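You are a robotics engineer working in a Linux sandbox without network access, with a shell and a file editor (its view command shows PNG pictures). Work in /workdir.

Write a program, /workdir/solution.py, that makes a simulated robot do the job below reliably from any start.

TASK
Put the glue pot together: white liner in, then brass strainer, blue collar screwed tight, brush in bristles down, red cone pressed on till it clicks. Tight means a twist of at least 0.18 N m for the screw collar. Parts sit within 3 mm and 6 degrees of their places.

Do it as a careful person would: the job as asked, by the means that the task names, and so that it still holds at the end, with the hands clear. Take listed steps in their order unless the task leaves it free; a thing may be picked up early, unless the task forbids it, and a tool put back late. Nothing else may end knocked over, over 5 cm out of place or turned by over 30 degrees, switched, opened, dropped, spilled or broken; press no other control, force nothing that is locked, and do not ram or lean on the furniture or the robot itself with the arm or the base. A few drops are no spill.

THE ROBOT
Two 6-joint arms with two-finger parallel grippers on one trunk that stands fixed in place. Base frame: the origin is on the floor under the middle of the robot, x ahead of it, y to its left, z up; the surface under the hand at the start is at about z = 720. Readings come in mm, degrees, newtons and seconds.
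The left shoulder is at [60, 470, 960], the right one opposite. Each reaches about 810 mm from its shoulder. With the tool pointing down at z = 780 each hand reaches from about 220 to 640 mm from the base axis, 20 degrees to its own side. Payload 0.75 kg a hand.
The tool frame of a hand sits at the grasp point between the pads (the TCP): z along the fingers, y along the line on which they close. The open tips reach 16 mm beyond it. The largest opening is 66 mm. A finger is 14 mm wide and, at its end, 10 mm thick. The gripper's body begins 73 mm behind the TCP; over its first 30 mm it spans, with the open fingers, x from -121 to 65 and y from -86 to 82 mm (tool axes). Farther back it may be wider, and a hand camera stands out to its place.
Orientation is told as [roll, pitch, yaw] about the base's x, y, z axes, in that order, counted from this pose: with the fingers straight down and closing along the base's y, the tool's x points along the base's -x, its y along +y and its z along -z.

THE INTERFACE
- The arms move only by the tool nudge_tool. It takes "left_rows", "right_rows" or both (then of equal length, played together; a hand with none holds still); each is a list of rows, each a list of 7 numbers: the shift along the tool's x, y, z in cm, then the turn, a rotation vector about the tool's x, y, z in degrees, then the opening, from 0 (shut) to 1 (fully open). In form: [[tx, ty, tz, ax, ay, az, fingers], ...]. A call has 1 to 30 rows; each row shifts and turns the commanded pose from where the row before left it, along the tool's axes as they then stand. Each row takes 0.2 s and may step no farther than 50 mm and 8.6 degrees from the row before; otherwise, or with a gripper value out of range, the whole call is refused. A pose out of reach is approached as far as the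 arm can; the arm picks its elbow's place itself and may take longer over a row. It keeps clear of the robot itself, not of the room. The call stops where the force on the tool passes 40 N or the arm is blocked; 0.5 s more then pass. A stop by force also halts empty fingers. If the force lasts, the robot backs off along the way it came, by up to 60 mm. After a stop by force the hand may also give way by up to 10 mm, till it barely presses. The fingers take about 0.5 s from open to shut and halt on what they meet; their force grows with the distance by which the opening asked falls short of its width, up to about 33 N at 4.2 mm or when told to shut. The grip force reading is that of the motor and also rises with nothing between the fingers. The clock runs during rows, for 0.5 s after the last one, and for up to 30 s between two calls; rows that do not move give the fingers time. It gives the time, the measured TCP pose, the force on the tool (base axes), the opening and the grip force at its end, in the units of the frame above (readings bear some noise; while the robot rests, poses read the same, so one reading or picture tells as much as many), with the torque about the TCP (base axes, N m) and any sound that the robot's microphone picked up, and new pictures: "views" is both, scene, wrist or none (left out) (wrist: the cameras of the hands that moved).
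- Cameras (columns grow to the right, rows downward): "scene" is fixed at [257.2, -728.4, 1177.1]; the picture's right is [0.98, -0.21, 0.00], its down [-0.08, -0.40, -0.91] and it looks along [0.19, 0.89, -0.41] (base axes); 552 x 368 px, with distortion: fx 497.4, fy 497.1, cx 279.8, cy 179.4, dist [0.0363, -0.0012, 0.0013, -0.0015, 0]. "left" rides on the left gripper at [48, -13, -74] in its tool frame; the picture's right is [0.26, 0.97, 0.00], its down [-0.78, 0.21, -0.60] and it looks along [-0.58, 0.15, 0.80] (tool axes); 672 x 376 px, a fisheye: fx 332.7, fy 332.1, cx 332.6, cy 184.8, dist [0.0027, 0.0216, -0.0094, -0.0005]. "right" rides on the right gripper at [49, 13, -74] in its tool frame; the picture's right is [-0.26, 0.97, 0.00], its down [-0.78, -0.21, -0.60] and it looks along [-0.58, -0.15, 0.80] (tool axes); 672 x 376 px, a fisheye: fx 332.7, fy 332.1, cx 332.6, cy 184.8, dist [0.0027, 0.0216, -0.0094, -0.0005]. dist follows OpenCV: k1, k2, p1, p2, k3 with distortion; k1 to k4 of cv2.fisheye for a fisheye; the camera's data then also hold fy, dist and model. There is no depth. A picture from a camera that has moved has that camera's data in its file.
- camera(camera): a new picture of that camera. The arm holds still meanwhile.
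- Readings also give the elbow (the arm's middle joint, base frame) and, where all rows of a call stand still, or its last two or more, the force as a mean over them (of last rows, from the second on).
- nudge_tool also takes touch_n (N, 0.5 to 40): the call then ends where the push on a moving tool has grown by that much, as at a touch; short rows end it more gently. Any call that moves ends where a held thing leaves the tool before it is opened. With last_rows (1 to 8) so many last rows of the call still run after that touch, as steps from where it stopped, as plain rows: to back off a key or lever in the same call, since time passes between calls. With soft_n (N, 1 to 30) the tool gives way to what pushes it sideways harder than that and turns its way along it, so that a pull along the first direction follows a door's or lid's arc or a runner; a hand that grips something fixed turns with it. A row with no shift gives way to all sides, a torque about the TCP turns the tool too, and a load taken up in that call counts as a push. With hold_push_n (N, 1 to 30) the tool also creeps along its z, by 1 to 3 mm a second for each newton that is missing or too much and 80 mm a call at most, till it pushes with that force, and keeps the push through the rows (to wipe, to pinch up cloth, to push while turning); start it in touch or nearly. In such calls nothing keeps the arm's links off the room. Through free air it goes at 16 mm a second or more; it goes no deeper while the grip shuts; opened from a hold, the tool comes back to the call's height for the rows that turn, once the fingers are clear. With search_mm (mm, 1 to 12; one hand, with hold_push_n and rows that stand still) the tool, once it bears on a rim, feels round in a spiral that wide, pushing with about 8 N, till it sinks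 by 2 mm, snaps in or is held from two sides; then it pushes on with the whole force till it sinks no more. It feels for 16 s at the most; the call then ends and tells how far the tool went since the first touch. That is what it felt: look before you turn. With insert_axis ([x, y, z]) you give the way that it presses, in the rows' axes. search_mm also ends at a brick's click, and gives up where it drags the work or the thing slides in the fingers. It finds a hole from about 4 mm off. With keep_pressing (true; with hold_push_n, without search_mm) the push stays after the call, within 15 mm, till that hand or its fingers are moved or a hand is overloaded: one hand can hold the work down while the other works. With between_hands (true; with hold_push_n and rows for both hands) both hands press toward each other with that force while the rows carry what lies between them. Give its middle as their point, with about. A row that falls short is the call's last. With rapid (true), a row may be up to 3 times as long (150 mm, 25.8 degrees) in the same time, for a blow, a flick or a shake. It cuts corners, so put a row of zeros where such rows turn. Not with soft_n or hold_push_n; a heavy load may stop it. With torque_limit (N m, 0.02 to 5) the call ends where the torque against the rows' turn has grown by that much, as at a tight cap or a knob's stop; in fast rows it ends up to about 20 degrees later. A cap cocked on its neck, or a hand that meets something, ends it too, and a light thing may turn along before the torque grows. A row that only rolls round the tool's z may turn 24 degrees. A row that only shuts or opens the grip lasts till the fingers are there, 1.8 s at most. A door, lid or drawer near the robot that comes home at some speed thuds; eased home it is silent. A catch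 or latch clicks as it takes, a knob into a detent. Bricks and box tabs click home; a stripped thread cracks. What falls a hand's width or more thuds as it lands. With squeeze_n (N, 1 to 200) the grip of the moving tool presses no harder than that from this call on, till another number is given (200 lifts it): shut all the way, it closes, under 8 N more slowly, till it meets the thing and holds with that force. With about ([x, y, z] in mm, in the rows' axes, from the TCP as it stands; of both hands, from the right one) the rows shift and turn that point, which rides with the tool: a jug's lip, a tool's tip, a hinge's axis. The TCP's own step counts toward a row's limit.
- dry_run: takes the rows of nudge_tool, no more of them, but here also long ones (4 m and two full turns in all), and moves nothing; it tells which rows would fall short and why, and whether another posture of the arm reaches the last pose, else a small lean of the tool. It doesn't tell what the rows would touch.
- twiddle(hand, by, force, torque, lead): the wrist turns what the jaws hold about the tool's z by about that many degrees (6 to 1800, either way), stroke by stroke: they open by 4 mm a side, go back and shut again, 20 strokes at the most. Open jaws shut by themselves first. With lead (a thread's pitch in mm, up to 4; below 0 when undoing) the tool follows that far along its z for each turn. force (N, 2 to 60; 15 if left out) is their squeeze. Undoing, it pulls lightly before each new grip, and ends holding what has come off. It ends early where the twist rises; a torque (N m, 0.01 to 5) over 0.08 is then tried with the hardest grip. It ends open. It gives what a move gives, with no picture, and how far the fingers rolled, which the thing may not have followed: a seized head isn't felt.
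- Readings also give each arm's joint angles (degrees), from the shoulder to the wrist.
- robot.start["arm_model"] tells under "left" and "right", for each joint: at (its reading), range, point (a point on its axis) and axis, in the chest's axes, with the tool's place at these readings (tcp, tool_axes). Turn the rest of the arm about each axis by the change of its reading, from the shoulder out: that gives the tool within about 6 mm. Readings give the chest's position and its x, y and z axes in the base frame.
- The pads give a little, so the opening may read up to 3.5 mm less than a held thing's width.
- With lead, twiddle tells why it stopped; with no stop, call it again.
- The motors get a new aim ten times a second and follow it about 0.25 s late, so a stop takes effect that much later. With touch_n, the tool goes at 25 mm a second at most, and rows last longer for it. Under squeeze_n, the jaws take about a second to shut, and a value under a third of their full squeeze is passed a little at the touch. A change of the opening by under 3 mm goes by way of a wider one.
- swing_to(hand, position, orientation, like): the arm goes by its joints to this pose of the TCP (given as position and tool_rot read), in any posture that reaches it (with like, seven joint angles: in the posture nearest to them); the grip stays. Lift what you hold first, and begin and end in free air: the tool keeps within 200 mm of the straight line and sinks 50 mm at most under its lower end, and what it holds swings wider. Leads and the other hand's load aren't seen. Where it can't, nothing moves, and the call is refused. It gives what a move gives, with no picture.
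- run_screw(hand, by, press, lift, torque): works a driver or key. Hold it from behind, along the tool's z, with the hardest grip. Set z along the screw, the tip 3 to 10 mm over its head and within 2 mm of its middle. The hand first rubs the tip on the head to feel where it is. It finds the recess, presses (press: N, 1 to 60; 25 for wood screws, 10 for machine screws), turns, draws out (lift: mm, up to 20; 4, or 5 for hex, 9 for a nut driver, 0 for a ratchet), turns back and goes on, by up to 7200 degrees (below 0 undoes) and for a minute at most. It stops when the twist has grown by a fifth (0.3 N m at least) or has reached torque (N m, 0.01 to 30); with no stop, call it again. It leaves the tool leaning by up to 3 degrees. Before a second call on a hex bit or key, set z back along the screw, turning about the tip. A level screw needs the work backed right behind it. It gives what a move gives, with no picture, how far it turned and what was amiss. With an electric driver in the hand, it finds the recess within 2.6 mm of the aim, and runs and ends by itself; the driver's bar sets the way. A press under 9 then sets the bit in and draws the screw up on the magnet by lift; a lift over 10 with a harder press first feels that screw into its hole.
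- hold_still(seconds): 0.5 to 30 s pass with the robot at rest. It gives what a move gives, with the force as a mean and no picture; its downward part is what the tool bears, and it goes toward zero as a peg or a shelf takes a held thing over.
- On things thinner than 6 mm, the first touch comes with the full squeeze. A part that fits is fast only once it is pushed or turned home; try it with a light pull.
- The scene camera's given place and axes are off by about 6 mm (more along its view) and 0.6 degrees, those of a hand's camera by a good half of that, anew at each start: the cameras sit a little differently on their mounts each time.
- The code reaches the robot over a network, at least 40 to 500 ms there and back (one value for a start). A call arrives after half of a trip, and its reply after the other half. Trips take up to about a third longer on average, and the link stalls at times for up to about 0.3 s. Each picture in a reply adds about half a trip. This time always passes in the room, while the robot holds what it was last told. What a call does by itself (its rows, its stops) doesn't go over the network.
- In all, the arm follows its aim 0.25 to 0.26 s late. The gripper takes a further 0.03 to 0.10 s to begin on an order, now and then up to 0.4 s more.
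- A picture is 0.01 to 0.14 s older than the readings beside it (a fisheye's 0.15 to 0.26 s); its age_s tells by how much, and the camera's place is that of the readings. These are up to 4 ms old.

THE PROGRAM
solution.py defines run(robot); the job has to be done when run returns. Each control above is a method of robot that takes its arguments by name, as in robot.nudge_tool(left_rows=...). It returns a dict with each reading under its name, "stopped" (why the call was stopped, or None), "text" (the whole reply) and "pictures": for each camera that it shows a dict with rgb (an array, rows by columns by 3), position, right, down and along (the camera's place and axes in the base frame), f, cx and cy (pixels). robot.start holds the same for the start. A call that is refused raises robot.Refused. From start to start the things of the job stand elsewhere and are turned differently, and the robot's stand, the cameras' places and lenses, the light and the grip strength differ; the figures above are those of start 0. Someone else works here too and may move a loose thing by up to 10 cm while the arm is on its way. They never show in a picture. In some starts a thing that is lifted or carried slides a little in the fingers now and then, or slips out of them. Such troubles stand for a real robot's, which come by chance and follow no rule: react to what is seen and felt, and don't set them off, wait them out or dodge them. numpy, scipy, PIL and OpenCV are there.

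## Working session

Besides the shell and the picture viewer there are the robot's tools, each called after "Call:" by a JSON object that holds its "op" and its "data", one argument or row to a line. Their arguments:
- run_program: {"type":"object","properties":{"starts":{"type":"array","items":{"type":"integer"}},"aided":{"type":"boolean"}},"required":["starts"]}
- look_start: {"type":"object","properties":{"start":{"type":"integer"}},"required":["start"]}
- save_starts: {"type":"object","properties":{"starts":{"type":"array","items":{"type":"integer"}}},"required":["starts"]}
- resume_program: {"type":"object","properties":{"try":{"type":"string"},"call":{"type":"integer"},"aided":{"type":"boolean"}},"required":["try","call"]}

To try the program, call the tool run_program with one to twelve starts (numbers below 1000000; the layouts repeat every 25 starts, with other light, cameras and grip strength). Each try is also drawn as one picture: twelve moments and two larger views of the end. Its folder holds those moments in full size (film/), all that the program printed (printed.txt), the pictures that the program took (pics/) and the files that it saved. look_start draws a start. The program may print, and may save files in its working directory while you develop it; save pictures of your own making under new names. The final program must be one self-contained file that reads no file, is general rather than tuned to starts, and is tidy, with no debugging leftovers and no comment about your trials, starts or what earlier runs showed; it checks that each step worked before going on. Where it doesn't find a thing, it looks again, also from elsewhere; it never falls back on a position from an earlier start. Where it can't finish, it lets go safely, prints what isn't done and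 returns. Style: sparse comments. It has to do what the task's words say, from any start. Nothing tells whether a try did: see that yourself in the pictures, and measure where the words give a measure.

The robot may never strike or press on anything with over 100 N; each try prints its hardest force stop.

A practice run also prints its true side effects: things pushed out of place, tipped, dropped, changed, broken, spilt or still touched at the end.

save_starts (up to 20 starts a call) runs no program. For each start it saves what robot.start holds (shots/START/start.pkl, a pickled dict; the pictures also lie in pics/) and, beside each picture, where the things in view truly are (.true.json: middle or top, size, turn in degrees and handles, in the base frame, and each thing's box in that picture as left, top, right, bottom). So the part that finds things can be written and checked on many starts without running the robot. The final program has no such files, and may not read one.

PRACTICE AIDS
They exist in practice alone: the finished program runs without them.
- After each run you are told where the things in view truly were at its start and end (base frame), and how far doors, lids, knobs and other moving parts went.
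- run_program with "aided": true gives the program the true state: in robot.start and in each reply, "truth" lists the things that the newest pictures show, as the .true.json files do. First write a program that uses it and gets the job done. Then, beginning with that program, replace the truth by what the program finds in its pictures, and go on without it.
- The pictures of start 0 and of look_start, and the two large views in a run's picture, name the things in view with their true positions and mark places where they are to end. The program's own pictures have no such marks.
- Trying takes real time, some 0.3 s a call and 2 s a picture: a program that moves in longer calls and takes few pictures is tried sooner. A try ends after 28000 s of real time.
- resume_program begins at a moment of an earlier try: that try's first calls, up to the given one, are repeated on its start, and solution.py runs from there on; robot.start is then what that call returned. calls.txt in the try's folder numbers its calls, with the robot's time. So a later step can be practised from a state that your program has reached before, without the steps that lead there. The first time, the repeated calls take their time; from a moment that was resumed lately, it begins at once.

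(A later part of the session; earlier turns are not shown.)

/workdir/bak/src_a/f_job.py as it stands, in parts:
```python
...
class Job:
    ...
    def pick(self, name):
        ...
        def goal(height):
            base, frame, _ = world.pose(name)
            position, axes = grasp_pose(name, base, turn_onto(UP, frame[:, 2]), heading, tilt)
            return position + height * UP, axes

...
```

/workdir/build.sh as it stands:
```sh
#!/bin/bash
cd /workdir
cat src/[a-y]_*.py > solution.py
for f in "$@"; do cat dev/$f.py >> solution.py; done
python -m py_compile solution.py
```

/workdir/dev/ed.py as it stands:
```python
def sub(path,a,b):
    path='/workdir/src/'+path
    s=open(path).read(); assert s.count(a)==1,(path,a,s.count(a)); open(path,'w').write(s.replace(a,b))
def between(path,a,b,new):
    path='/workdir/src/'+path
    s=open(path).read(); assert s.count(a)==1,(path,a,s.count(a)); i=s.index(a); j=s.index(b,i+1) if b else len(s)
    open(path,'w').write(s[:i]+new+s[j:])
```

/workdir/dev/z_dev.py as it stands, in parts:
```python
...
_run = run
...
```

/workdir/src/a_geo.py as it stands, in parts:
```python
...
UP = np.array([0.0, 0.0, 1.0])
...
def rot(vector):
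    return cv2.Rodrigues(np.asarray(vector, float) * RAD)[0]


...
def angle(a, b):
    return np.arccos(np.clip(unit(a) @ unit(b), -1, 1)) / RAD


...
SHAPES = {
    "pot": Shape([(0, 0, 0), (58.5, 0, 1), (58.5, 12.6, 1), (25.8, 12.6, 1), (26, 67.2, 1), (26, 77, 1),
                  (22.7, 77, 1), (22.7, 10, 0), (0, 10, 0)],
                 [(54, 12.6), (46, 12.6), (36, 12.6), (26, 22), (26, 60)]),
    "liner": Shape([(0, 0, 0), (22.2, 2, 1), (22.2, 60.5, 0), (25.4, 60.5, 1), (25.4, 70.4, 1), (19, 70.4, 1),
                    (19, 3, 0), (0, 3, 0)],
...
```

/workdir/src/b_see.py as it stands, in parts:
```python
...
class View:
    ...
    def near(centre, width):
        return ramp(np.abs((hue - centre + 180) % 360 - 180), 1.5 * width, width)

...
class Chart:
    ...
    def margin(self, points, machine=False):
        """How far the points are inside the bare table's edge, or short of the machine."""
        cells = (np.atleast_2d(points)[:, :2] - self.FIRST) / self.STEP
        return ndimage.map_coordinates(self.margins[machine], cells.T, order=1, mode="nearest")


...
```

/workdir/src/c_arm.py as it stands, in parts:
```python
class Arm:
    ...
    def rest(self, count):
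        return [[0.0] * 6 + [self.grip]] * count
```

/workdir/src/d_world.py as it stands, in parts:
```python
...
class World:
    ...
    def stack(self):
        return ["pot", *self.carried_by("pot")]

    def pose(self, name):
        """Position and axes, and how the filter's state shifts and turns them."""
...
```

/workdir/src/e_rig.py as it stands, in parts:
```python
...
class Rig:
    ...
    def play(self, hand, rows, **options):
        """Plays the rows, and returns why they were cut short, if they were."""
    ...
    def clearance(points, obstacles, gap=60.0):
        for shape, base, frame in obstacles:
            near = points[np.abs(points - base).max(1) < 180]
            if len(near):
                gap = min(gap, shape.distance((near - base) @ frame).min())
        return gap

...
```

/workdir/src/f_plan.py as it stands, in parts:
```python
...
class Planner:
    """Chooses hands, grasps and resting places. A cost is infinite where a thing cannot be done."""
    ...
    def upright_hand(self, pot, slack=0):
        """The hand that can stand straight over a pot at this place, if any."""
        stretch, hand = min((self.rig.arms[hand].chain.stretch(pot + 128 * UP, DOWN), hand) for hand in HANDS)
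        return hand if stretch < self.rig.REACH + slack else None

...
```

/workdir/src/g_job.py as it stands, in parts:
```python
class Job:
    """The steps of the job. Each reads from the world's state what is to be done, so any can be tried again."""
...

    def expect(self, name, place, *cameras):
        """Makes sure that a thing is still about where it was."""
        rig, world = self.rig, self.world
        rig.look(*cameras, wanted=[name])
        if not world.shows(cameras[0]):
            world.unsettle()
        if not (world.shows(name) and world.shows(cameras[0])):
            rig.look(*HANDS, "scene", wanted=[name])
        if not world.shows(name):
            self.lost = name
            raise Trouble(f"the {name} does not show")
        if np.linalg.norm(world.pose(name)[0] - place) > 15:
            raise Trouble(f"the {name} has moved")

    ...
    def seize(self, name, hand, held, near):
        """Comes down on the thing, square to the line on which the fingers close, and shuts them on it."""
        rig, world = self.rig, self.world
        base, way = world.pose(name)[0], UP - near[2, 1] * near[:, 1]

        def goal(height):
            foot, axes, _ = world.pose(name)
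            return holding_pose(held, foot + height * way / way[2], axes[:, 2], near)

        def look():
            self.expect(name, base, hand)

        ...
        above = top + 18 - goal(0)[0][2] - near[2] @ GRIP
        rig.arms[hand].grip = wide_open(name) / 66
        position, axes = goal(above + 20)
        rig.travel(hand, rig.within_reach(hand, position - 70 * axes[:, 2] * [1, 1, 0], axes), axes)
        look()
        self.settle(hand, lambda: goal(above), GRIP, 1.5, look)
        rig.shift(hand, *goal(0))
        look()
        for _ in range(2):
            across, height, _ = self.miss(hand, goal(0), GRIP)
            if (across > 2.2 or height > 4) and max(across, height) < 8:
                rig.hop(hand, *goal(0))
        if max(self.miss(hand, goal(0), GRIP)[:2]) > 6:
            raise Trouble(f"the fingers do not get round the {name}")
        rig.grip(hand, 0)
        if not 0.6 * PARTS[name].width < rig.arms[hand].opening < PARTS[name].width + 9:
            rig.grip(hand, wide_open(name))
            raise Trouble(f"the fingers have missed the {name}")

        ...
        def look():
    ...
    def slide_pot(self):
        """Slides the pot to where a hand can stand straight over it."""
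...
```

View /tmp/o.png

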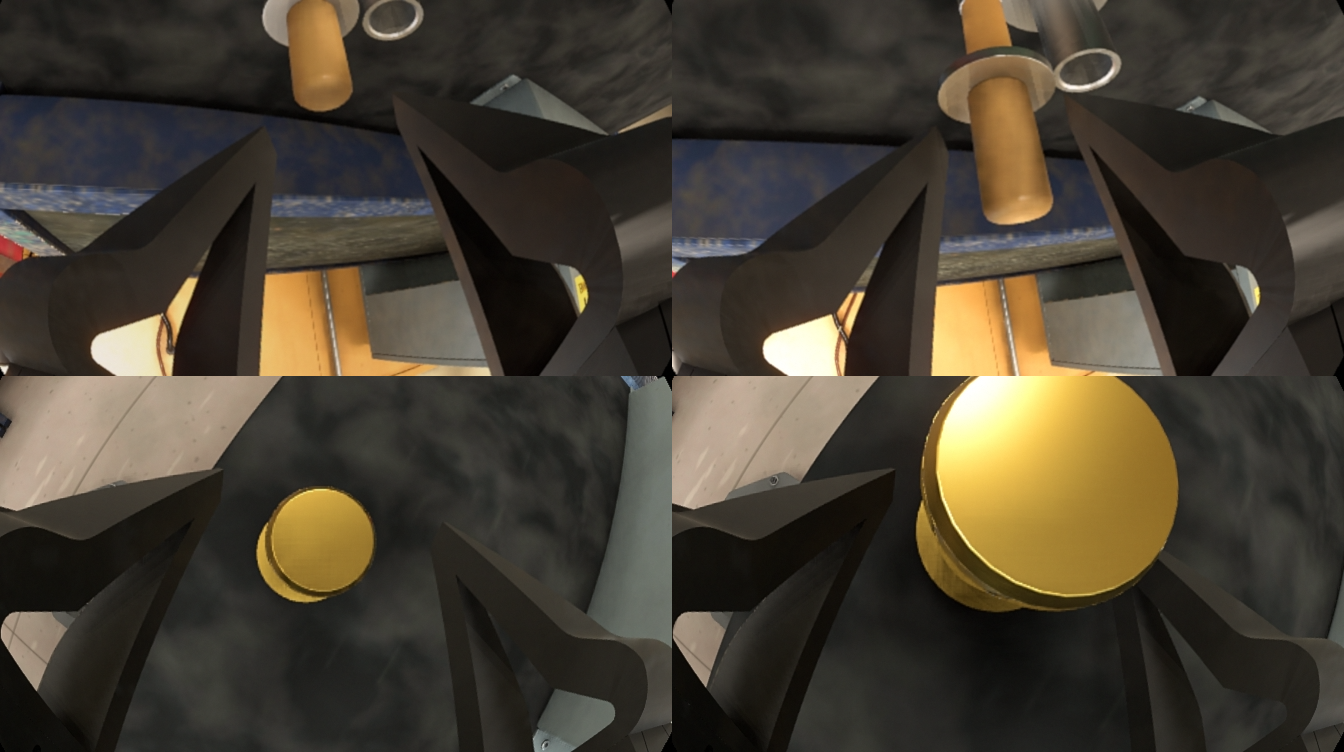

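```bash
cd /workdir; sed -n 166,340p src/d_world.py; sed -n 228,285p src/b_see.py; grep -n upset src/*.py
```

```text
    def aim_view(self, view):
        view.eye, view.axes, _ = self.pose(view.camera + " camera")
        view.hands = [(FINGERS if hand == view.camera else FINGERS + BODY, *self.pose(hand)[:2], arm.opening)
                      for hand, arm in self.arms.items()]

    def sighting(self, view, name, base, frame):
        others = [(SHAPES[thing], *self.pose(thing)[:2]) for thing in self.things() if thing != name]
        return Sighting(view, name, base, frame, [o for o in others if may_hide(o[1], base, view.eye)])

    def track(self, view, name, slack=None):
        """Fits the thing near its expected pose; slack widens the search, in its carrier's axes."""
        (base, frame, _), axes = self.pose(name), turned(view.axes)
        spread = axes @ self.doubt(name, view.camera + " camera") @ axes.T + np.diag([0.4] * 3 + [0.5] * 3) ** 2
        if slack is not None:
            axes = turned(self.pose(self.nodes[name].carrier)[1])
            spread = spread + axes @ np.diag(np.square(slack)) @ axes.T
        ray, distance = unit(base - view.eye), np.linalg.norm(base - view.eye)
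        across = square_to(ray)
        reach = 3 * np.sqrt(np.linalg.eigvalsh(across @ spread[:3, :3] @ across.T)[-1])
        if reach / distance * view.focal[0] < 6:
            return self.sighting(view, name, base, frame).fit(4 * spread)
        depths = min(int(2 * np.sqrt(ray @ spread[:3, :3] @ ray) / (0.04 * distance)), 4)
        guesses = [self.sighting(view, name, base + 0.04 * distance * k * ray, frame).slide(across, reach)
                   for k in range(-depths, depths + 1)]
        return max(guesses, key=lambda s: s.promise).fit(4 * spread)

    def search(self, view, name, fallen):
        """Looks for the thing anywhere on the table: standing, or also lying and upside down."""
        shape, height, level, found = SHAPES[name], self.pose("table")[0][2], np.eye(3)[:2], []

        def places(upright):
            return candidates(view, name, height, upright, self.chart)

        def guess(place, frame, reach):
            return self.sighting(view, name, shape.resting(place, frame), frame).slide(level, reach)

        for place, frame in product(places(True), (np.eye(3), DOWN)[:1 + fallen]):
            found.append(guess(place, frame, 16).fit(np.diag([10, 10, 10, 3, 3, 1.0]) ** 2))
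        for place in places(False) if fallen else ():
            guesses = [guess(place, shape.lying(heading), 0.4 * shape.height + 5) for heading in range(0, 360, 15)]
            for sighting in sorted(guesses, key=lambda s: -s.promise)[:4]:
                found.append(sighting.fit(np.diag([10, 10, 5, 5, 5, 10.0]) ** 2, (8, 6, 4, 3, 2, 2)))
        return [s for s in found if not self.chart or self.chart.margin(s.middle()) > -15]

    def accept(self, sighting, observe, *slacks):
        """Takes the sighting in. If it is clear but surprising, the thing has moved: by one slack after the other."""
        for slack in slacks:
            if sighting.sure() and self.surprise(observe) > 4.2:
                self.loosen(sighting.name, slack)
        if self.surprise(observe) > (6 if sighting.sure() else 4.2):
            return False
        self.fuse(observe)
        self.seen[sighting.name] = self.seen[sighting.view.camera] = self.round
        return True

    def regain(self, doubtful):
        """Betters the sighting of a thing that may have slid or swung between the fingers."""
        view, name = doubtful.view, doubtful.name
        (base, frame, _), (position, axes, _) = self.pose(name), self.pose(self.carrier(name))
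        guesses = [self.sighting(view, name, position + turn @ (base - position), turn @ frame).slide(axes.T[::2], 18)
                   for turn in (rot(swing * axes[:, 1]) for swing in range(-48, 49, 8))]
        spread = turned(axes) @ np.diag([5, 2, 5, 3, 8, 3.0]) ** 2 @ turned(axes).T
        best = max((guess.fit(spread, (8, 6, 4, 3, 2, 2)) for guess in sorted(guesses, key=lambda s: -s.promise)[:4]),
                   key=lambda s: s.match * (s.count >= 40))
        best = best if best.match > doubtful.match + 0.05 else doubtful
        # Close up, glare may hide either the inner rims or the colour.
        if best.count > 150:
            best.least_match, best.least_colour = (0.55, 0.3) if best.colour > 0.3 else (0.7, 0.05)
        return best

    def locate(self, view, name, wanted):
        """The best sighting of the thing in the view, if it is any good."""
        self.aim_view(view)
        carrier = self.carrier(name)
        found = [self.track(view, name)] if carrier else []
        if carrier == view.camera and not found[0].sure():
            found = [self.regain(found[0])]
        elif carrier == "pot" and wanted and not found[0].sure():
            found.append(self.track(view, name, SETTLED))
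        elif not carrier or carrier == "table" and not found[0].sure() and (wanted or found[0].count >= 40):
            found += [] if name in self.upset else self.search(view, name, False)
        return max((s for s in found if s.fair()), key=lambda s: s.match + s.sure(), default=None)

    def relocate(self, sighting, observe):
        """Takes in the sighting of a thing on the table, which may be new, or have been moved or upset."""
        name, spread, nodes = sighting.name, self.spread.copy(), dict(self.nodes)
        if name not in nodes or self.surprise(observe) > 4.2:
            self.set_down(name, sighting.base, sighting.frame, 80)
        if not self.accept(sighting, observe, *([] if name == "pot" else [PROPPED])) and name in nodes:
            self.spread, self.nodes = spread, nodes

    def occupied(self, point, name):
        """Whether the point lies inside a thing other than this one."""
        poses = {thing: self.pose(thing) for thing in self.things() if thing not in (name, "holder")}
        return any(SHAPES[thing].distance((point - base) @ frame) < 0 for thing, (base, frame, _) in poses.items())

    def search_pot(self, view, name):
        """Looks for a part that may have dropped into the pot, or be caught askew in its mouth."""
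        part, spread = PARTS[name], np.diag([5, 5, 8, 8, 8, 1.0]) ** 2
        mouth, level = self.pose("pot")[0] + part.mouth * UP, np.eye(3)[:2]
        frames = [np.eye(3)] + [rot([0, 0, h]) @ rot([0, lean, 0]) for h, lean in product(range(0, 360, 45), (16, 32))]
        guesses = [self.sighting(view, name, mouth - depth * frame[:, 2], frame).slide(level, 10)
                   for frame in frames for depth in np.arange(part.mouth - part.seat, -5, -12)]
        found = [guess.fit(spread, (8, 6, 4, 3, 2, 2)) for guess in sorted(guesses, key=lambda s: -s.promise)[:8]]
        return [s for s in found if s.colour > 0.5]

    def support(self, sighting, views):
        """How much of all the pictures a pose explains. One picture alone may leave open how a rim is tilted."""
        total = sighting.evidence()
        for view in views:
            if view is not sighting.view:
                check = self.sighting(view, sighting.name, sighting.base, sighting.frame)
                check.slide(square_to(sighting.base - view.eye), 10).fit(np.diag([3, 3, 3, 1.5, 1.5, 1.5]) ** 2)
                total += max(check.evidence(), 0) * (check.colour > 0.3)
        return total * (1.25 if sighting.sure() else 1)

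    def seek(self, views, name):
        """Looks for a thing that may have fallen, and takes the pose that the pictures bear out best."""
        fallen, caught = [], []
        for view in views:
            self.aim_view(view)
            fallen += self.search(view, name, True) + ([self.track(view, name)] if name in self.nodes else [])
            caught += self.search_pot(view, name) if name in self.upset else []
        found = caught + [s for s in fallen if not self.occupied(s.middle(), name)]
        # A small outline may match by chance; in a large one, glare may hide the inner rims.
        for sighting in found:
            sighting.least_match = np.interp(sighting.count, (120, 220), (0.78, 0.55))
        best = max(filter(Sighting.fair, found), key=lambda s: self.support(s, views), default=None)
        if best and best.sure():
            self.upset.add(name)
            if best in caught:
                self.put(name, None, best.base, best.frame, [0] * 6)
                self.hand_over(name, "pot", [3, 3, 5, 3, 3, 0.1])
                self.accept(best, self.measure(best))
            else:
                self.relocate(best, self.measure(best))

    def unsettle(self):
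        for block in self.blocks.values():
            self.spread[block, block] += np.diag(np.r_[self.ARM_SPREAD, self.WANDER] ** 2)
        self.loosen("scene camera", [7] * 3 + [0.7] * 3)
        for name in self.carried_by("table"):
            self.loosen(name, [10, 10, 0, 0, 0, 0])

    def absorb(self, views, wanted=()):
        """Takes in what the views show. Where several things seem to have moved at once, the camera is off."""
        self.round += 1
        for name in self.carried_by("table"):
            self.loosen(name, [0.1, 0.1, 0, 0, 0, 0])
        for name in wanted:
            if name in self.upset and self.carrier(name) in (None, "table"):
                self.seek(views, name)
        for view in views:
            strays = []
            for name in sorted(SHAPES, key=lambda name: self.carrier(name) not in HANDS):
                sighting, carrier = self.locate(view, name, name in wanted), self.carrier(name)
                if not sighting:
                    continue
                observe = self.measure(sighting)
                if not carrier:
                    self.relocate(sighting, observe)
                elif carrier != "table":
                    self.accept(sighting, observe, *([SETTLED] if carrier == "pot" else [SLID, SWUNG]))
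                elif not self.accept(sighting, observe) and sighting.sure():
                    strays.append((sighting, observe))
            if len(strays) > 1:
                self.unsettle()
            for stray in sorted(strays, key=lambda stray: self.surprise(stray[1])):
                self.relocate(*stray)

    def shows(self, name):
        """Whether the last look has shown this thing, or has shown this camera anything."""
        return self.seen.get(name) == self.round


def may_hide(front, back, eye):
    ray = unit(back - eye)
    return np.linalg.norm(np.cross(front - eye, ray)) < 170 and (front - back) @ ray < 130


def candidates(view, name, height, upright, chart):
    """Places on the table, not seen too flat, where the colours suit the part."""
    shape, step = SHAPES[name], 5
    xs, ys = np.arange(160, 780, step), np.arange(-700, 700, step)
    places = np.stack(np.meshgrid(xs, ys, [height], indexing="ij"), -1).reshape(-1, 3)
    tops = places + (shape.height if upright else shape.radius) * UP
    usable = view.inside(view.pixels((places + 2 * tops) / 3), -15) & (unit(view.eye - tops)[:, 2] > 0.2)
    usable = np.flatnonzero(usable & (chart.margin(places) > -25 if chart else True))
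    if not len(usable):
        return []
    towards = view.eye - places[usable]
    azimuth, tint = np.arctan2(towards[:, 1], towards[:, 0]), cv2.GaussianBlur(view.tint(name), (0, 0), 1.5)
    if upright:
        on, beside = shape.skin(azimuth), shape.skin(azimuth, 14)
    else:
        ring = np.c_[np.cos(2 * np.pi * spaced(12)), np.sin(2 * np.pi * spaced(12)), np.zeros(12)]
        on, beside = (ring * size + 0.9 * shape.radius * UP for size in (0.6 * shape.radius, 75))
    on, beside = view.pixels(places[usable, None] + on), view.pixels(places[usable, None] + beside)
    score, inside = np.zeros(len(places), np.float32), view.inside(on, 0)
    score[usable] = ((view.sample(tint, on) * inside).mean(1) / np.maximum(inside.mean(1), 0.6)
                     - (0.3 if name == "pot" else 0.8) * view.sample(tint, beside).mean(1))
    score, found = score.reshape(len(xs), len(ys)), []
    while len(found) < (10 if upright else 5) and score.max() > 0.2:
        i, j = np.unravel_index(score.argmax(), score.shape)
        found.append(np.array([xs[i], ys[j], height], float))
        score[np.hypot(xs[:, None] - xs[i], ys - ys[j]) < 35] = 0
    return found


class Chart:
    """Where the table is bare but for the things of the job. What else lies beyond its front edge is machine."""
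    STEP, FIRST = 5, np.array([150, -750])

    def __init__(self, height):
        self.cells = np.moveaxis(np.indices((150, 300)), 0, -1) * self.STEP + self.FIRST
        self.points = np.dstack([self.cells, np.full(self.cells.shape[:2], height)])
        self.places = self.points[::3, ::3].reshape(-1, 3)
        self.votes, self.margins = np.zeros(self.cells.shape[:2]), None

    def add(self, views, things):
        for view in views:
            vote = 2 * view.tint("table") - 1
            for shape, base, frame in things:
                corners = view.pixels(1.15 * shape.hull @ frame.T + base).round().astype(np.int32)
                cv2.fillConvexPoly(vote, cv2.convexHull(corners), 0)
            pixels, hidden = view.pixels(self.points), view.behind_hands(self.points.reshape(-1, 3))
            self.votes += view.sample(vote, pixels) * view.inside(pixels) * ~hidden.reshape(self.votes.shape)
        taken = sum(np.linalg.norm(self.cells - base[:2], axis=2) < shape.radius + 12 for shape, base, _ in things) > 0
        patches = ndimage.label(ndimage.binary_opening((self.votes > 0) | taken, iterations=4))[0]
        bare = np.isin(patches, patches[taken & (patches > 0)])
        bare = ndimage.binary_fill_holes(bare | ndimage.binary_closing(bare, np.ones((3, 3)), iterations=6))
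        front = self.cells[..., 0] < np.mean([base[0] for _, base, _ in things])
        self.margins = [self.STEP * (ndimage.distance_transform_edt(free) - ndimage.distance_transform_edt(~free))
src/d_world.py:24:        self.chart, self.upset = None, set()
src/d_world.py:246:            found += [] if name in self.upset else self.search(view, name, False)
src/d_world.py:250:        """Takes in the sighting of a thing on the table, which may be new, or have been moved or upset."""
src/d_world.py:288:            caught += self.search_pot(view, name) if name in self.upset else []
src/d_world.py:295:            self.upset.add(name)
src/d_world.py:316:            if name in self.upset and self.carrier(name) in (None, "table"):
src/g_job.py:68:            self.world.upset.add(name)
```

```bash
cd /workdir/dev; cat > e63.py <<'EOF'
from ed import *
sub('g_job.py','def expect(self, name, place, *cameras):\n        """Makes sure that a thing is still about where it was."""',
 'def expect(self, name, place, *cameras, axis=UP):\n        """Makes sure that a thing still is about where and how it was."""')
sub('g_job.py','''        if np.linalg.norm(world.pose(name)[0] - place) > 15:
''','''        base, frame, _ = world.pose(name)
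        if np.linalg.norm(base - place) > 15 or angle(frame[:, 2], axis) > 20:
''')
sub('g_job.py','base, way = world.pose(name)[0], UP - near[2, 1] * near[:, 1]','(base, frame, _), way = world.pose(name), UP - near[2, 1] * near[:, 1]')
sub('g_job.py','self.expect(name, base, hand)','self.expect(name, base, hand, axis=frame[:, 2])')
sub('g_job.py','''        look()
        for _ in range(2):
''','''        look()
        rig.play(hand, rig.arms[hand].rest(1))  # a fresh reading, since the arm sags while it waits
        for _ in range(2):
''')
sub('g_job.py','(across > 2.2 or height > 4)','(across > 2.2 or height > 3)')
EOF
python e63.py; cat > z_far.py <<'EOF'


def _experiment(robot):
    fit = Job.fit

    def far_place(self):
        pot, obstacles = self.world.pose("pot")[0], self.rig.obstacles(self.world.stack())
        ways = [rot([0, 0, heading])[:, 0] * 75 for heading in range(0, 360, 10)]
        ways = [w for w in ways if self.upright_hand(pot + w, -6) and self.world.chart.margin(pot + w) > 45]
        return pot + max(ways, key=lambda w: min(self.rig.clearance(SHAPES["pot"].hull + pot + s * w, obstacles) for s in (0.3, 0.6, 1.1)))

    def my_fit(self, name):
        if name == 'collar':
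            Planner.pot_place = far_place
            self.slide_pot()
        return fit(self, name)
    Job.fit = my_fit
    _run(robot)
EOF
cd ..; ./build.sh z_dev z_far; grep -n "def seize" -A42 src/g_job.py
```

```text
141:    def seize(self, name, hand, held, near):
142-        """Comes down on the thing, square to the line on which the fingers close, and shuts them on it."""
143-        rig, world = self.rig, self.world
144-        (base, frame, _), way = world.pose(name), UP - near[2, 1] * near[:, 1]
145-
146-        def goal(height):
147-            foot, axes, _ = world.pose(name)
148-            return holding_pose(held, foot + height * way / way[2], axes[:, 2], near)
149-
150-        def look():
151-            self.expect(name, base, hand, axis=frame[:, 2])
152-
153-        self.stand_by(other(hand))
154-        top = max((SHAPES[part].hull @ world.pose(part)[1][2]).max() + world.pose(part)[0][2]
155-                  for part in [name, *world.carried_by(name)])
156-        above = top + 18 - goal(0)[0][2] - near[2] @ GRIP
157-        rig.arms[hand].grip = wide_open(name) / 66
158-        position, axes = goal(above + 20)
159-        rig.travel(hand, rig.within_reach(hand, position - 70 * axes[:, 2] * [1, 1, 0], axes), axes)
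160-        look()
161-        self.settle(hand, lambda: goal(above), GRIP, 1.5, look)
162-        rig.shift(hand, *goal(0))
163-        look()
164-        rig.play(hand, rig.arms[hand].rest(1))  # a fresh reading, since the arm sags while it waits
165-        for _ in range(2):
166-            across, height, _ = self.miss(hand, goal(0), GRIP)
167-            if (across > 2.2 or height > 3) and max(across, height) < 8:
168-                rig.hop(hand, *goal(0))
169-        if max(self.miss(hand, goal(0), GRIP)[:2]) > 6:
170-            raise Trouble(f"the fingers do not get round the {name}")
171-        rig.grip(hand, 0)
172-        if not 0.6 * PARTS[name].width < rig.arms[hand].opening < PARTS[name].width + 9:
173-            rig.grip(hand, wide_open(name))
174-            raise Trouble(f"the fingers have missed the {name}")
175-
176-    def pick(self, name, hand, held, near):
177-        self.seize(name, hand, held, near)
178-        self.world.hand_over(name, hand, [1.5, 1, 1.5, 1.5, 2, 1.5])
179-        self.rig.rise(hand, 25)
180-        self.rig.look(hand)
181-
182-    def let_go(self, name, hand):
183-        self.rig.grip(hand, wide_open(name))
```

Call:
{"op": "run_program", "data": {
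  "starts": [166,167],
  "aided": true
}}

```text
start 166: the program ran to its end; ended at 562 s after 214 calls; force stops 0; side effects: none; picture: runs/045_start166/film.png
truly, at the start (base frame, mm): glue pot middle [478.0, 52.0, 759.0], turned -86.0 degrees; liner middle [503.0, 260.0, 755.0], turned -13.0 degrees; strainer middle [584.0, -108.0, 755.0], turned -2.0 degrees; pot brush middle [595.0, 178.0, 777.0], turned 124.0 degrees; screw collar middle [393.0, -68.0, 740.0], turned -121.0 degrees; cone cap middle [518.0, -180.0, 748.0], turned -10.0 degrees; brush holder middle [592.0, 40.0, 749.0], turned -90.0 degrees; gluer switch middle [682.0, 305.0, 831.0], turned to -45.0 degrees (shut -45.0, open 45.0); belt switch middle [682.0, 362.0, 831.0], turned to -45.0 degrees (shut -45.0, open 45.0); belt speed dial middle [682.0, 419.0, 831.0], turned to -45.0 degrees (shut -45.0, open 45.0)
truly, at the end (base frame, mm): glue pot middle [415.0, 81.0, 759.0], turned -85.0 degrees; screw collar middle [415.0, 81.0, 810.0], turned -114.0 degrees; cone cap middle [415.0, 81.0, 849.0], turned 44.0 degrees; belt switch middle [682.0, 362.0, 831.0], turned to -45.0 degrees (shut -45.0, open 45.0); belt speed dial middle [682.0, 419.0, 831.0], turned to -45.0 degrees (shut -45.0, open 45.0); gluer switch middle [682.0, 305.0, 831.0], turned to -45.0 degrees (shut -45.0, open 45.0); heater switch middle [682.0, 476.0, 831.0], turned to -45.0 degrees (shut -45.0, open 45.0); temperature dial middle [682.0, 533.0, 831.0], turned to 0.0 degrees (shut -45.0, open 45.0)
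truly, parts that move: gluer switch turns from -45 (shut) to 45 (open) degrees: -45 at the start, -45 to -45 on the way, -45 at the end; belt switch turns from -45 (shut) to 45 (open) degrees: -45 at the start, -45 to -45 on the way, -45 at the end; belt speed dial turns from -45 (shut) to 45 (open) degrees: -45 at the start, -45 to -45 on the way, -45 at the end; heater switch turns from -45 (shut) to 45 (open) degrees: -45 at the start, -45 to -45 on the way, -45 at the end; temperature dial turns from -45 (shut) to 45 (open) degrees: 0 at the start, 0 to 0 on the way, 0 at the end
With the liner: the liner has moved.
The glue pot is put together.
real 675 cpu 74 calls 214

start 167: the program ran to its end; ended at 527 s after 198 calls; force stops 0; side effects: none; picture: runs/045_start167/film.png
truly, at the start (base frame, mm): glue pot middle [404.0, 51.0, 759.0], turned 147.0 degrees; liner middle [541.0, 160.0, 755.0], turned 2.0 degrees; strainer middle [479.0, 231.0, 755.0], turned 173.0 degrees; pot brush middle [483.0, -95.0, 777.0], turned 174.0 degrees; screw collar middle [378.0, -185.0, 740.0], turned 40.0 degrees; cone cap middle [529.0, -167.0, 748.0], turned 60.0 degrees; brush holder middle [542.0, 40.0, 749.0], turned -90.0 degrees; gluer switch middle [632.0, 305.0, 831.0], turned to -45.0 degrees (shut -45.0, open 45.0); belt switch middle [632.0, 362.0, 831.0], turned to -45.0 degrees (shut -45.0, open 45.0); belt speed dial middle [632.0, 419.0, 831.0], turned to -45.0 degrees (shut -45.0, open 45.0)
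truly, at the end (base frame, mm): glue pot middle [377.0, 115.0, 759.0], turned 146.0 degrees; screw collar middle [377.0, 115.0, 810.0], turned -161.0 degrees; cone cap middle [377.0, 115.0, 849.0], turned 11.0 degrees; belt speed dial middle [632.0, 419.0, 831.0], turned to -45.0 degrees (shut -45.0, open 45.0); belt switch middle [632.0, 362.0, 831.0], turned to -45.0 degrees (shut -45.0, open 45.0); heater switch middle [632.0, 476.0, 831.0], turned to -45.0 degrees (shut -45.0, open 45.0); gluer switch middle [632.0, 305.0, 831.0], turned to -45.0 degrees (shut -45.0, open 45.0); temperature dial middle [632.0, 533.0, 831.0], turned to 0.0 degrees (shut -45.0, open 45.0)
truly, parts that move: gluer switch turns from -45 (shut) to 45 (open) degrees: -45 at the start, -45 to -45 on the way, -45 at the end; belt switch turns from -45 (shut) to 45 (open) degrees: -45 at the start, -45 to -45 on the way, -45 at the end; belt speed dial turns from -45 (shut) to 45 (open) degrees: -45 at the start, -45 to -45 on the way, -45 at the end; heater switch turns from -45 (shut) to 45 (open) degrees: -45 at the start, -45 to -45 on the way, -45 at the end; temperature dial turns from -45 (shut) to 45 (open) degrees: 0 at the start, 0 to 0 on the way, 0 at the end
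The glue pot is put together.
real 638 cpu 71 calls 198
```

```bash
cd /workdir; ./build.sh; python dev/unused.py; md5sum solution.py; wc solution.py; grep -nE "open\(|truth|pickle|np\.load|imwrite|#" solution.py; sed -n 1,150p src/a_geo.py
```

```text
unused def run
1a94af6044836f7f1b537db269892441  solution.py
 1868 11350 93265 solution.py
229:    ((-42, 36), (-87, 87), (-104, -70)),  # rail
230:    ((30, 66), (-28, 28), (-92, -60)),  # camera
231:    ((-123, -25), (-28, 28), (-150, -85)),  # bracket
232:    ((-32, 32), (-34, 34), (-230, -100)))]  # wrist
359:        batches = np.array_split(pixels.astype(np.float32), 1 + len(pixels) // 30000)  # as many rows as remap takes
705:# How far a thing may shift and turn: on the pot, on something under it, and in the fingers.
935:        # Close up, glare may hide either the inner rims or the colour.
994:        # A small outline may match by chance; in a large one, glare may hide the inner rims.
1237:# The height at which a part is held, its width there, and its foot's height over the pot's as it enters and sits.
1251:# A grasp is the angle between tool and part, and a share of the part's height if it is not held at the usual one.
1264:def wide_open(name):
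1287:        points, obstacles, best = hand_points(wide_open(name)), self.rig.obstacles([name, *spared]), (np.inf, None)
1560:        rig.arms[hand].grip = wide_open(name) / 66
1567:        rig.play(hand, rig.arms[hand].rest(1))  # a fresh reading, since the arm sags while it waits
1576:            rig.grip(hand, wide_open(name))
1586:        self.rig.grip(hand, wide_open(name))
"""Assembles the glue pot: liner, strainer, screw collar, brush and cone cap.

All parts are turned shapes. Their outlines are fitted to the pictures, and one Kalman
filter draws from these fits both the places of the parts and the errors of arms and cameras.
Units: mm, degrees, newtons.
"""
import re
from collections import namedtuple
from contextlib import suppress
from copy import copy
from functools import reduce
from itertools import combinations, product

import cv2
import numpy as np
from scipy import ndimage
from scipy.spatial import ConvexHull, cKDTree

TABLE = 720.0
RAD = np.pi / 180
UP = np.array([0.0, 0.0, 1.0])
DOWN = np.diag([-1.0, 1.0, -1.0])
HANDS = ("left", "right")


class Trouble(Exception):
    """A step has failed, but may be tried again."""


class NoWay(Trouble):
    """Going by what has been seen so far, there is no way to do a step with this thing."""

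    def __init__(self, reason, thing):
        super().__init__(reason)
        self.thing = thing


class GiveUp(Exception):
    """The job cannot be finished."""


def other(hand):
    return HANDS[hand == "left"]


def rot(vector):
    return cv2.Rodrigues(np.asarray(vector, float) * RAD)[0]


def rotvec(matrix):
    skew = np.array([matrix[2, 1] - matrix[1, 2], matrix[0, 2] - matrix[2, 0], matrix[1, 0] - matrix[0, 1]]) / 2
    if np.trace(matrix) > 2.99:
        return skew / RAD
    return cv2.Rodrigues(matrix)[0].ravel() / RAD


def squared_up(matrix):
    u, _, vt = np.linalg.svd(np.asarray(matrix, float))
    return u @ vt


def unit(vector):
    return vector / (np.linalg.norm(vector, axis=-1, keepdims=True) + 1e-12)


def angle(a, b):
    return np.arccos(np.clip(unit(a) @ unit(b), -1, 1)) / RAD


def bearing(vector):
    return np.arctan2(vector[1], vector[0]) / RAD


def square_to(vector):
    return np.linalg.svd(vector[None])[2][1:]


def turn_onto(a, b):
    return rot(unit(np.cross(a, b)) * angle(a, b))


def axes_along(axis, side):
    across = unit(side - (side @ axis) * axis)
    return np.column_stack([np.cross(across, axis), across, axis])


def carried(offset):
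    """Maps a small shift and turn at one point to those at a point this far from it."""
    out = np.eye(6)
    out[:3, 3:] = np.cross(np.eye(3), offset).T * RAD
    return out


def turned(matrix):
    return np.kron(np.eye(2), matrix)


def spaced(count):
    return (np.arange(count) + 0.5) / count


class Shape:
    """A turned part. Profile rows: radius, height, whether that circle shows. Slope: of its axis when it lies."""

    def __init__(self, profile, patches, slope=0):
        table = np.array(profile, float)
        self.r, self.z, self.shows = table[:, 0], table[:, 1], table[:, 2] > 0
        self.radius, self.height = self.r.max(), self.z.max()
        self.patches, self.slope = np.array(patches, float), slope
        steps = set(zip(np.maximum(self.r[1:], self.r[:-1]), np.maximum(self.z[1:], self.z[:-1])))
        self.bulk = np.array([a for a in steps if not any(b != a and b[0] >= a[0] and b[1] >= a[1] for b in steps)]).T
        self.hull = np.array([[r * np.cos(phi), r * np.sin(phi), z] for r, top in self.bulk.T
                              for z in (0, top / 2, top) for phi in 2 * np.pi * spaced(12)])

    def lying(self, heading):
        return rot([0, 0, heading]) @ rot([0, 90 - self.slope, 0])

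    def resting(self, place, frame):
        """Where the foot is when the part rests with these axes on the place."""
        axis = frame[:, 2]
        return place - axis * [1, 1, 0] * self.height / 2 + (self.r * np.hypot(*axis[:2]) - self.z * axis[2]).max() * UP

    def hides(self, points, eye):
        """Which of the points (in the part's frame) the part hides from the eye."""
        ray = unit(eye - points)
        (x, y, z), (dx, dy, dz) = points.T[:, :, None], ray.T[:, :, None]
        r0, r1, z0, z1 = self.r[:-1], self.r[1:], self.z[:-1], self.z[1:]
        flat = z0 == z1
        t = (z0[flat] - z) / np.where(np.abs(dz) < 1e-9, 1e-9, dz)
        r = np.hypot(x + t * dx, y + t * dy)
        hidden = ((t > 0.8) & ((r - r0[flat]) * (r - r1[flat]) < 0)).any(1)
        r0, r1, z0, z1 = r0[~flat], r1[~flat], z0[~flat], z1[~flat]
        slope = (r1 - r0) / (z1 - z0)
        r = r0 + slope * (z - z0) - 0.15 * np.sign(z1 - z0)
        a = dx * dx + dy * dy - (slope * dz) ** 2 + 1e-12
        b = x * dx + y * dy - r * slope * dz
        disc = b * b - a * (x * x + y * y - r * r)
        for sign in (-1, 1):
            t = (sign * np.sqrt(np.abs(disc)) - b) / a
            hidden |= ((disc > 0) & (t > 0.8) & ((z + t * dz - z0) * (z + t * dz - z1) < 0)).any(1)
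        return hidden

    def outline(self, eye, step):
        """Points and tangents of the rims and flanks that show from the eye."""
        points, tangents = [], []
        for r, z in zip(self.r[self.shows], self.z[self.shows]):
            phi = 2 * np.pi * spaced(max(12, int(2 * np.pi * r / step)))
            points.append(np.c_[r * np.cos(phi), r * np.sin(phi), np.full(len(phi), z)])
            tangents.append(np.c_[-np.sin(phi), np.cos(phi), np.zeros(len(phi))])
        for r0, r1, z0, z1 in zip(self.r, self.r[1:], self.z, self.z[1:]):
```

```bash
cd /workdir; sed -n 1,227p src/b_see.py; sed -n 285,335p src/b_see.py
```

```text
def tool_frame(angles):
    roll, pitch, yaw = angles
    return rot([0, 0, yaw]) @ rot([0, pitch, 0]) @ rot([roll, 0, 0]) @ DOWN


def ramp(value, low, high):
    return np.clip((value - low) / (high - low), 0, 1)


class View:
    """One picture, with the best known place of its camera."""

    def __init__(self, camera, picture):
        self.camera = camera
        self.eye = np.array(picture["position"], float)
        self.axes = squared_up(np.array([picture["right"], picture["down"], picture["along"]]).T)
        self.focal = np.array([picture["f"], picture.get("fy", picture["f"])])
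        self.centre = np.array([picture["cx"], picture["cy"]])
        self.dist = np.array(picture.get("dist", np.zeros(5)), float)
        self.fisheye = picture.get("model") == "fisheye"
        self.image = cv2.GaussianBlur(np.asarray(picture["rgb"], np.float32), (0, 0), 0.7)
        self.size = np.array(self.image.shape[1::-1])
        soft = np.sqrt(cv2.GaussianBlur(self.image, (0, 0), 1.3) + 4)
        self.slopes = [cv2.Sobel(soft, -1, *order) / 8 for order in ((1, 0), (0, 1))]
        self.hands = []
        self.tints = {}

    def pixels(self, points):
        x, y, z = np.moveaxis((points - self.eye) @ self.axes, -1, 0)
        k = self.dist
        if self.fisheye:
            r = np.hypot(x, y) + 1e-9
            t = np.minimum(np.arctan2(r, z), 1.45)
            s = t * t
            gain = t * (1 + s * (k[0] + s * (k[1] + s * (k[2] + s * k[3])))) / r
            return np.stack([x * gain, y * gain], -1) * self.focal + self.centre
        x, y = (np.clip(v / np.maximum(z, 1), -1.5, 1.5) for v in (x, y))
        s = x * x + y * y
        gain = 1 + s * (k[0] + s * (k[1] + s * k[4]))
        return np.stack([x * gain + 2 * k[2] * x * y + k[3] * (s + 2 * x * x),
                         y * gain + 2 * k[3] * x * y + k[2] * (s + 2 * y * y)], -1) * self.focal + self.centre

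    def inside(self, pixels, margin=3):
        return ((pixels > margin) & (pixels < self.size - 1 - margin)).all(-1)

    @staticmethod
    def sample(image, pixels):
        batches = np.array_split(pixels.astype(np.float32), 1 + len(pixels) // 30000)  # as many rows as remap takes
        return np.concatenate([cv2.remap(image, batch, None, cv2.INTER_LINEAR, borderMode=cv2.BORDER_REPLICATE)
                               for batch in batches])

    def normals(self, points, tangents):
        pixels = self.pixels(points)
        along = unit(self.pixels(points + 0.05 * tangents) - pixels)
        return pixels, np.c_[along[:, 1], -along[:, 0]]

    def pull(self, points, normals):
        """How far each point's image moves along its normal per mm of x, y and z."""
        pixels = self.pixels(points)
        return np.stack([((self.pixels(points + 0.05 * e) - pixels) * normals).sum(1) / 0.05 for e in np.eye(3)], 1)

    def profiles(self, pixels, normals, reach, image):
        steps = np.arange(-reach - 1, reach + 1.01, 0.5)
        line = pixels[:, None] + normals[:, None] * steps[:, None]
        along = np.c_[-normals[:, 1], normals[:, 0]][:, None]
        values = sum(self.sample(image, line + k * along) for k in (-1.5, 0, 1.5)) / 3
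        return steps[1:-1], values[:, 2:] - values[:, :-2], values[:, 1:-1]

    @staticmethod
    def peaks(steps, strength, reach):
        inner = strength[:, 1:-1]
        score = (inner >= strength[:, 2:]) * (inner >= strength[:, :-2]) * np.minimum(inner, 20 + 0.15 * inner)
        score = score * np.exp(-0.5 * (steps[1:-1] / (0.6 * reach)) ** 2)
        rows, best = np.arange(len(score)), score.argmax(1) + 1
        a, b, c = (strength[rows, best + k] for k in (-1, 0, 1))
        found = score.max(1) > 0
        return steps[best] + found * 0.25 * (a - c) / np.minimum(a - 2 * b + c, -1e-6), b * found, (rows, best)

    def edges(self, pixels, normals, reach):
        """Offset to the nearest edge along each normal, its clearness, and its signed contrast."""
        steps, change, level = self.profiles(pixels, normals, reach, self.image)
        offset, strength, at = self.peaks(steps, np.linalg.norm(change, axis=2), reach)
        clear = ramp(strength / np.sqrt(level[at].mean(1) + 10), 0.35, 1.0)
        return offset, clear, np.tanh(change[at].mean(1) / 25)

    def behind_hands(self, points):
        hidden = np.zeros(len(points), bool)
        for solids, position, frame, opening in self.hands:
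            for solid in solids:
                hidden |= solid.hides((points - position) @ frame, (self.eye - position) @ frame, opening)
        return hidden

    def tint(self, name):
        """How well each pixel matches the colour of the part."""
        if not self.tints:
            self.tints = colour_maps(self.image, self.table_colour())
        return self.tints[name]

    def table_colour(self):
        grid = np.stack(np.meshgrid(np.arange(380, 600, 10), np.arange(-250, 260, 10), [TABLE]), -1).reshape(-1, 3)
        pixels = self.pixels(grid)
        pixels = pixels[self.inside(pixels) & ~self.behind_hands(grid)]
        colours = self.sample(self.image, pixels[None])[0] if len(pixels) > 40 else self.image[::6, ::6].reshape(-1, 3)
        colours = colours + 3
        grey = colours.max(1) < 1.45 * colours.min(1)
        colours = colours[grey] if grey.sum() > 20 else colours
        return np.median(colours[colours.sum(1) <= np.percentile(colours.sum(1), 70)], axis=0)


def colour_maps(image, table):
    balanced = (image + 3) * (table.mean() / table).astype(np.float32)
    hue, saturation, value = np.moveaxis(cv2.cvtColor(balanced, cv2.COLOR_RGB2HSV), -1, 0)
    bright = value / table.mean()

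    def near(centre, width):
        return ramp(np.abs((hue - centre + 180) % 360 - 180), 1.5 * width, width)

    maps = {
        "pot": near(150, 30) * ramp(saturation, 0.12, 0.24),
        "liner": ramp(saturation, 0.32, 0.22) * ramp(bright, 1.8, 2.5),
        "strainer": near(44, 12) * ramp(saturation, 0.35, 0.55),
        "collar": near(217, 14) * ramp(saturation, 0.3, 0.45),
        "brush": near(32, 11) * ramp(saturation, 0.2, 0.33) * ramp(bright, 0.9, 1.3),
        "cone": near(1, 12) * ramp(saturation, 0.3, 0.45),
        "holder": ramp(saturation, 0.25, 0.15) * ramp(bright, 1.2, 1.8),
        "table": ramp(saturation, 0.3, 0.15) * ramp(bright, 1.8, 1.4),
    }
    return {name: value.astype(np.float32) for name, value in maps.items()}


class Sighting:
    """The pose of one part as fitted to one picture. Others are the (shape, base, frame) that may hide it."""

    def __init__(self, view, name, base, frame, others):
        self.view, self.name, self.shape, self.others = view, name, SHAPES[name], others
        self.base, self.frame = np.array(base, float), frame
        self.count, self.match, self.colour, self.promise, self.reach = 0, 0.0, 0.0, 0.0, 0.0
        self.least_match, self.least_colour = 0.7, 0.1 if name == "holder" else 0.3
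        self.information, self.gradient = np.zeros((6, 6)), np.zeros(6)

    def sure(self):
        return self.count >= 40 and self.match > self.least_match and self.colour > self.least_colour

    def fair(self):
        return self.sure() or (self.count >= 25 and self.match > 0.55 and self.reach < 14)

    def evidence(self):
        return self.count * (self.match - 0.5)

    def middle(self):
        return self.base + self.frame[:, 2] * self.shape.height / 2

    def showing(self, points):
        view = self.view
        seen = view.inside(view.pixels(points)) & ~view.behind_hands(points)
        for shape, base, frame in self.others:
            seen &= ~shape.hides((points - base) @ frame, (view.eye - base) @ frame)
        return seen

    def outline(self):
        eye = (self.view.eye - self.base) @ self.frame
        step = 3 * np.linalg.norm(eye - [0, 0, self.shape.height / 2]) / self.view.focal[0]
        points, tangents = self.shape.outline(eye, step)
        points, tangents = points @ self.frame.T + self.base, tangents @ self.frame.T
        seen = self.showing(points)
        return points[seen], tangents[seen]

    def skin(self):
        eye = (self.view.eye - self.base) @ self.frame
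        points = self.shape.skin(np.arctan2(eye[1], eye[0]))
        points = points[~self.shape.hides(points + 1.5 * unit(eye - points), eye)] @ self.frame.T + self.base
        return points[self.showing(points)]

    def slide(self, directions, reach):
        """Shifts the part within the two directions to where edges and colour agree best."""
        view, (points, tangents), skin = self.view, self.outline(), self.skin()
        self.reach = reach
        if len(points) < 12:
            return self
        keep = slice(None, None, 1 + len(points) // 120)
        points, normals = points[keep], view.normals(points[keep], tangents[keep])[1]
        pixel = np.linalg.norm(points.mean(0) - view.eye) / view.focal[0]
        step = np.clip(reach / 20, 1.8 * pixel, 3 * pixel)
        count = min(int(reach / step) + 1, 20)
        span = np.arange(-count, count + 1) * step
        shifts = np.stack(np.meshgrid(span, span), -1).reshape(-1, 2) @ directions
        pixels = view.pixels(points + shifts[:, None])
        slope = sum(view.sample(view.slopes[k], pixels) * normals[:, k, None] for k in (0, 1))
        score = (np.minimum(np.linalg.norm(slope, axis=2), 0.6) * view.inside(pixels)).mean(1) / 0.6
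        if len(skin):
            score += 0.3 * view.sample(view.tint(self.name), view.pixels(skin + shifts[:, None])).mean(1)
        score -= 0.03 * np.linalg.norm(shifts, axis=1) / reach
        self.base, self.promise = self.base + shifts[score.argmax()], score.max()
        return self

    def fit(self, spread, reaches=(5, 4, 3, 2, 2)):
        """Draws the outline onto the edges; spread is the covariance of shift and turn."""
        view, moved, glow = self.view, np.zeros(7), 0.0
        prior = np.zeros((7, 7))
        prior[:6, :6], prior[6, 6] = np.linalg.inv(spread), 1 / 0.25 ** 2
        for reach in reaches:
            points, tangents = self.outline()
            self.count = len(points)
            if self.count < 12:
                self.match = 0.0
                return self
            pixels, normals = view.normals(points, tangents)
            offset, clear, contrast = view.edges(pixels, normals, reach)
            pull = view.pull(points, normals)
            jacobian = np.c_[pull, np.cross(points - self.base, pull) * RAD, -contrast]
            miss, step = offset + glow * contrast, np.zeros(7)
            for _ in range(4):
                weight = clear / (1 + ((miss - jacobian @ step) / (reach / 4)) ** 2)
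                normal, target = jacobian.T @ (jacobian * weight[:, None]), jacobian.T @ (weight * miss)
                step = np.linalg.solve(normal + prior, target - prior @ moved)
            moved += step
            self.base, self.frame, glow = self.base + step[:3], rot(step[3:6]) @ self.frame, moved[6]
        self.match = float((clear * ramp(np.abs(miss - jacobian @ step), 1.2, 0.6)).mean())
        skin = self.skin()
        self.colour = float(view.sample(view.tint(self.name), view.pixels(skin)[None]).mean()) if len(skin) > 3 else 0.5
        target = target - normal @ step
        share = normal[:6, 6] / (normal[6, 6] + prior[6, 6])
        self.information = normal[:6, :6] - np.outer(share, normal[6, :6])
        self.gradient = target[:6] - share * (target[6] - prior[6, 6] * glow)
        return self


        self.margins = [self.STEP * (ndimage.distance_transform_edt(free) - ndimage.distance_transform_edt(~free))
                        for free in (bare, bare | front)]

    def margin(self, points, machine=False):
        """How far the points are inside the bare table's edge, or short of the machine."""
        cells = (np.atleast_2d(points)[:, :2] - self.FIRST) / self.STEP
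        return ndimage.map_coordinates(self.margins[machine], cells.T, order=1, mode="nearest")


def finger_outline(opening):
    points, tangents = [], []
    for side in (-1, 1):
        corners = FINGER_EDGE * [1, side, 1] + [0, side * opening / 2, 0]
        for start, end, count in zip(corners, corners[1:], (30, 2, 10, 30)):
            points.append(start + spaced(count)[:, None] * (end - start))
            tangents.append(np.tile(-side * unit(end - start), (count, 1)))
    return np.vstack(points), np.vstack(tangents)


def camera_shift(views, openings):
    """How far a hand camera sits from its nominal place, judged by the fingers in views placed in the tool frame."""
    shots = []
    for view, opening in zip(views, openings):
        grey = np.log(view.image.mean(2) + 10) * 60
        slopes = [cv2.Sobel(cv2.GaussianBlur(grey, (0, 0), 1.2), -1, *order) / 8 for order in ((1, 0), (0, 1))]
        shots.append((view, grey, slopes, *finger_outline(opening)))

    def best(starts, step, counts, keep):
        grid = np.stack(np.meshgrid(*[np.arange(-n, n + 1) * step for n in counts]), -1).reshape(-1, 3)
        shifts = (starts[:, None] + grid @ views[0].axes.T).reshape(-1, 3)
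        score = -0.002 * (shifts ** 2).sum(1)
        for view, _, slopes, points, tangents in shots:
            pixels, normals = view.pixels(points[::2] - shifts[:, None]), view.normals(points[::2], tangents[::2])[1]
            across = sum(view.sample(slopes[k], pixels) * normals[:, k] for k in (0, 1))
            score += np.minimum(np.maximum(across, -0.5 * across), 3).mean(1)
        return shifts[np.argsort(score)[-keep:]]

    shift = best(best(np.zeros((1, 3)), 0.7, (12, 12, 24), 100), 0.25, (2, 2, 2), 1)[0]
    for reach in (3, 2, 2):
        normal, target = np.eye(3), np.zeros(3)
        for view, grey, _, points, tangents in shots:
            pixels, normals = view.normals(points - shift, tangents)
            steps, change, _ = view.profiles(pixels, normals, reach, grey)
            offset, strength, _ = view.peaks(steps, np.abs(change), reach)
            weight = ramp(strength, 1, 8) / (1 + (offset / (reach / 3)) ** 2) * view.inside(pixels)
            pull = -view.pull(points - shift, normals)
            normal, target = normal + pull.T @ (pull * weight[:, None]), target + pull.T @ (weight * offset)
        shift = shift + np.linalg.solve(normal, target)
    return shift
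```

```bash
cd /workdir && md5sum solution.py && cp solution.py bak/sol_046.py && cp -r src bak/src_046 && wc -l solution.py && ls runs | tail -5
```

```text
1a94af6044836f7f1b537db269892441  solution.py
1868 solution.py
044_start163
044_start164
044_start165
045_start166
045_start167
```

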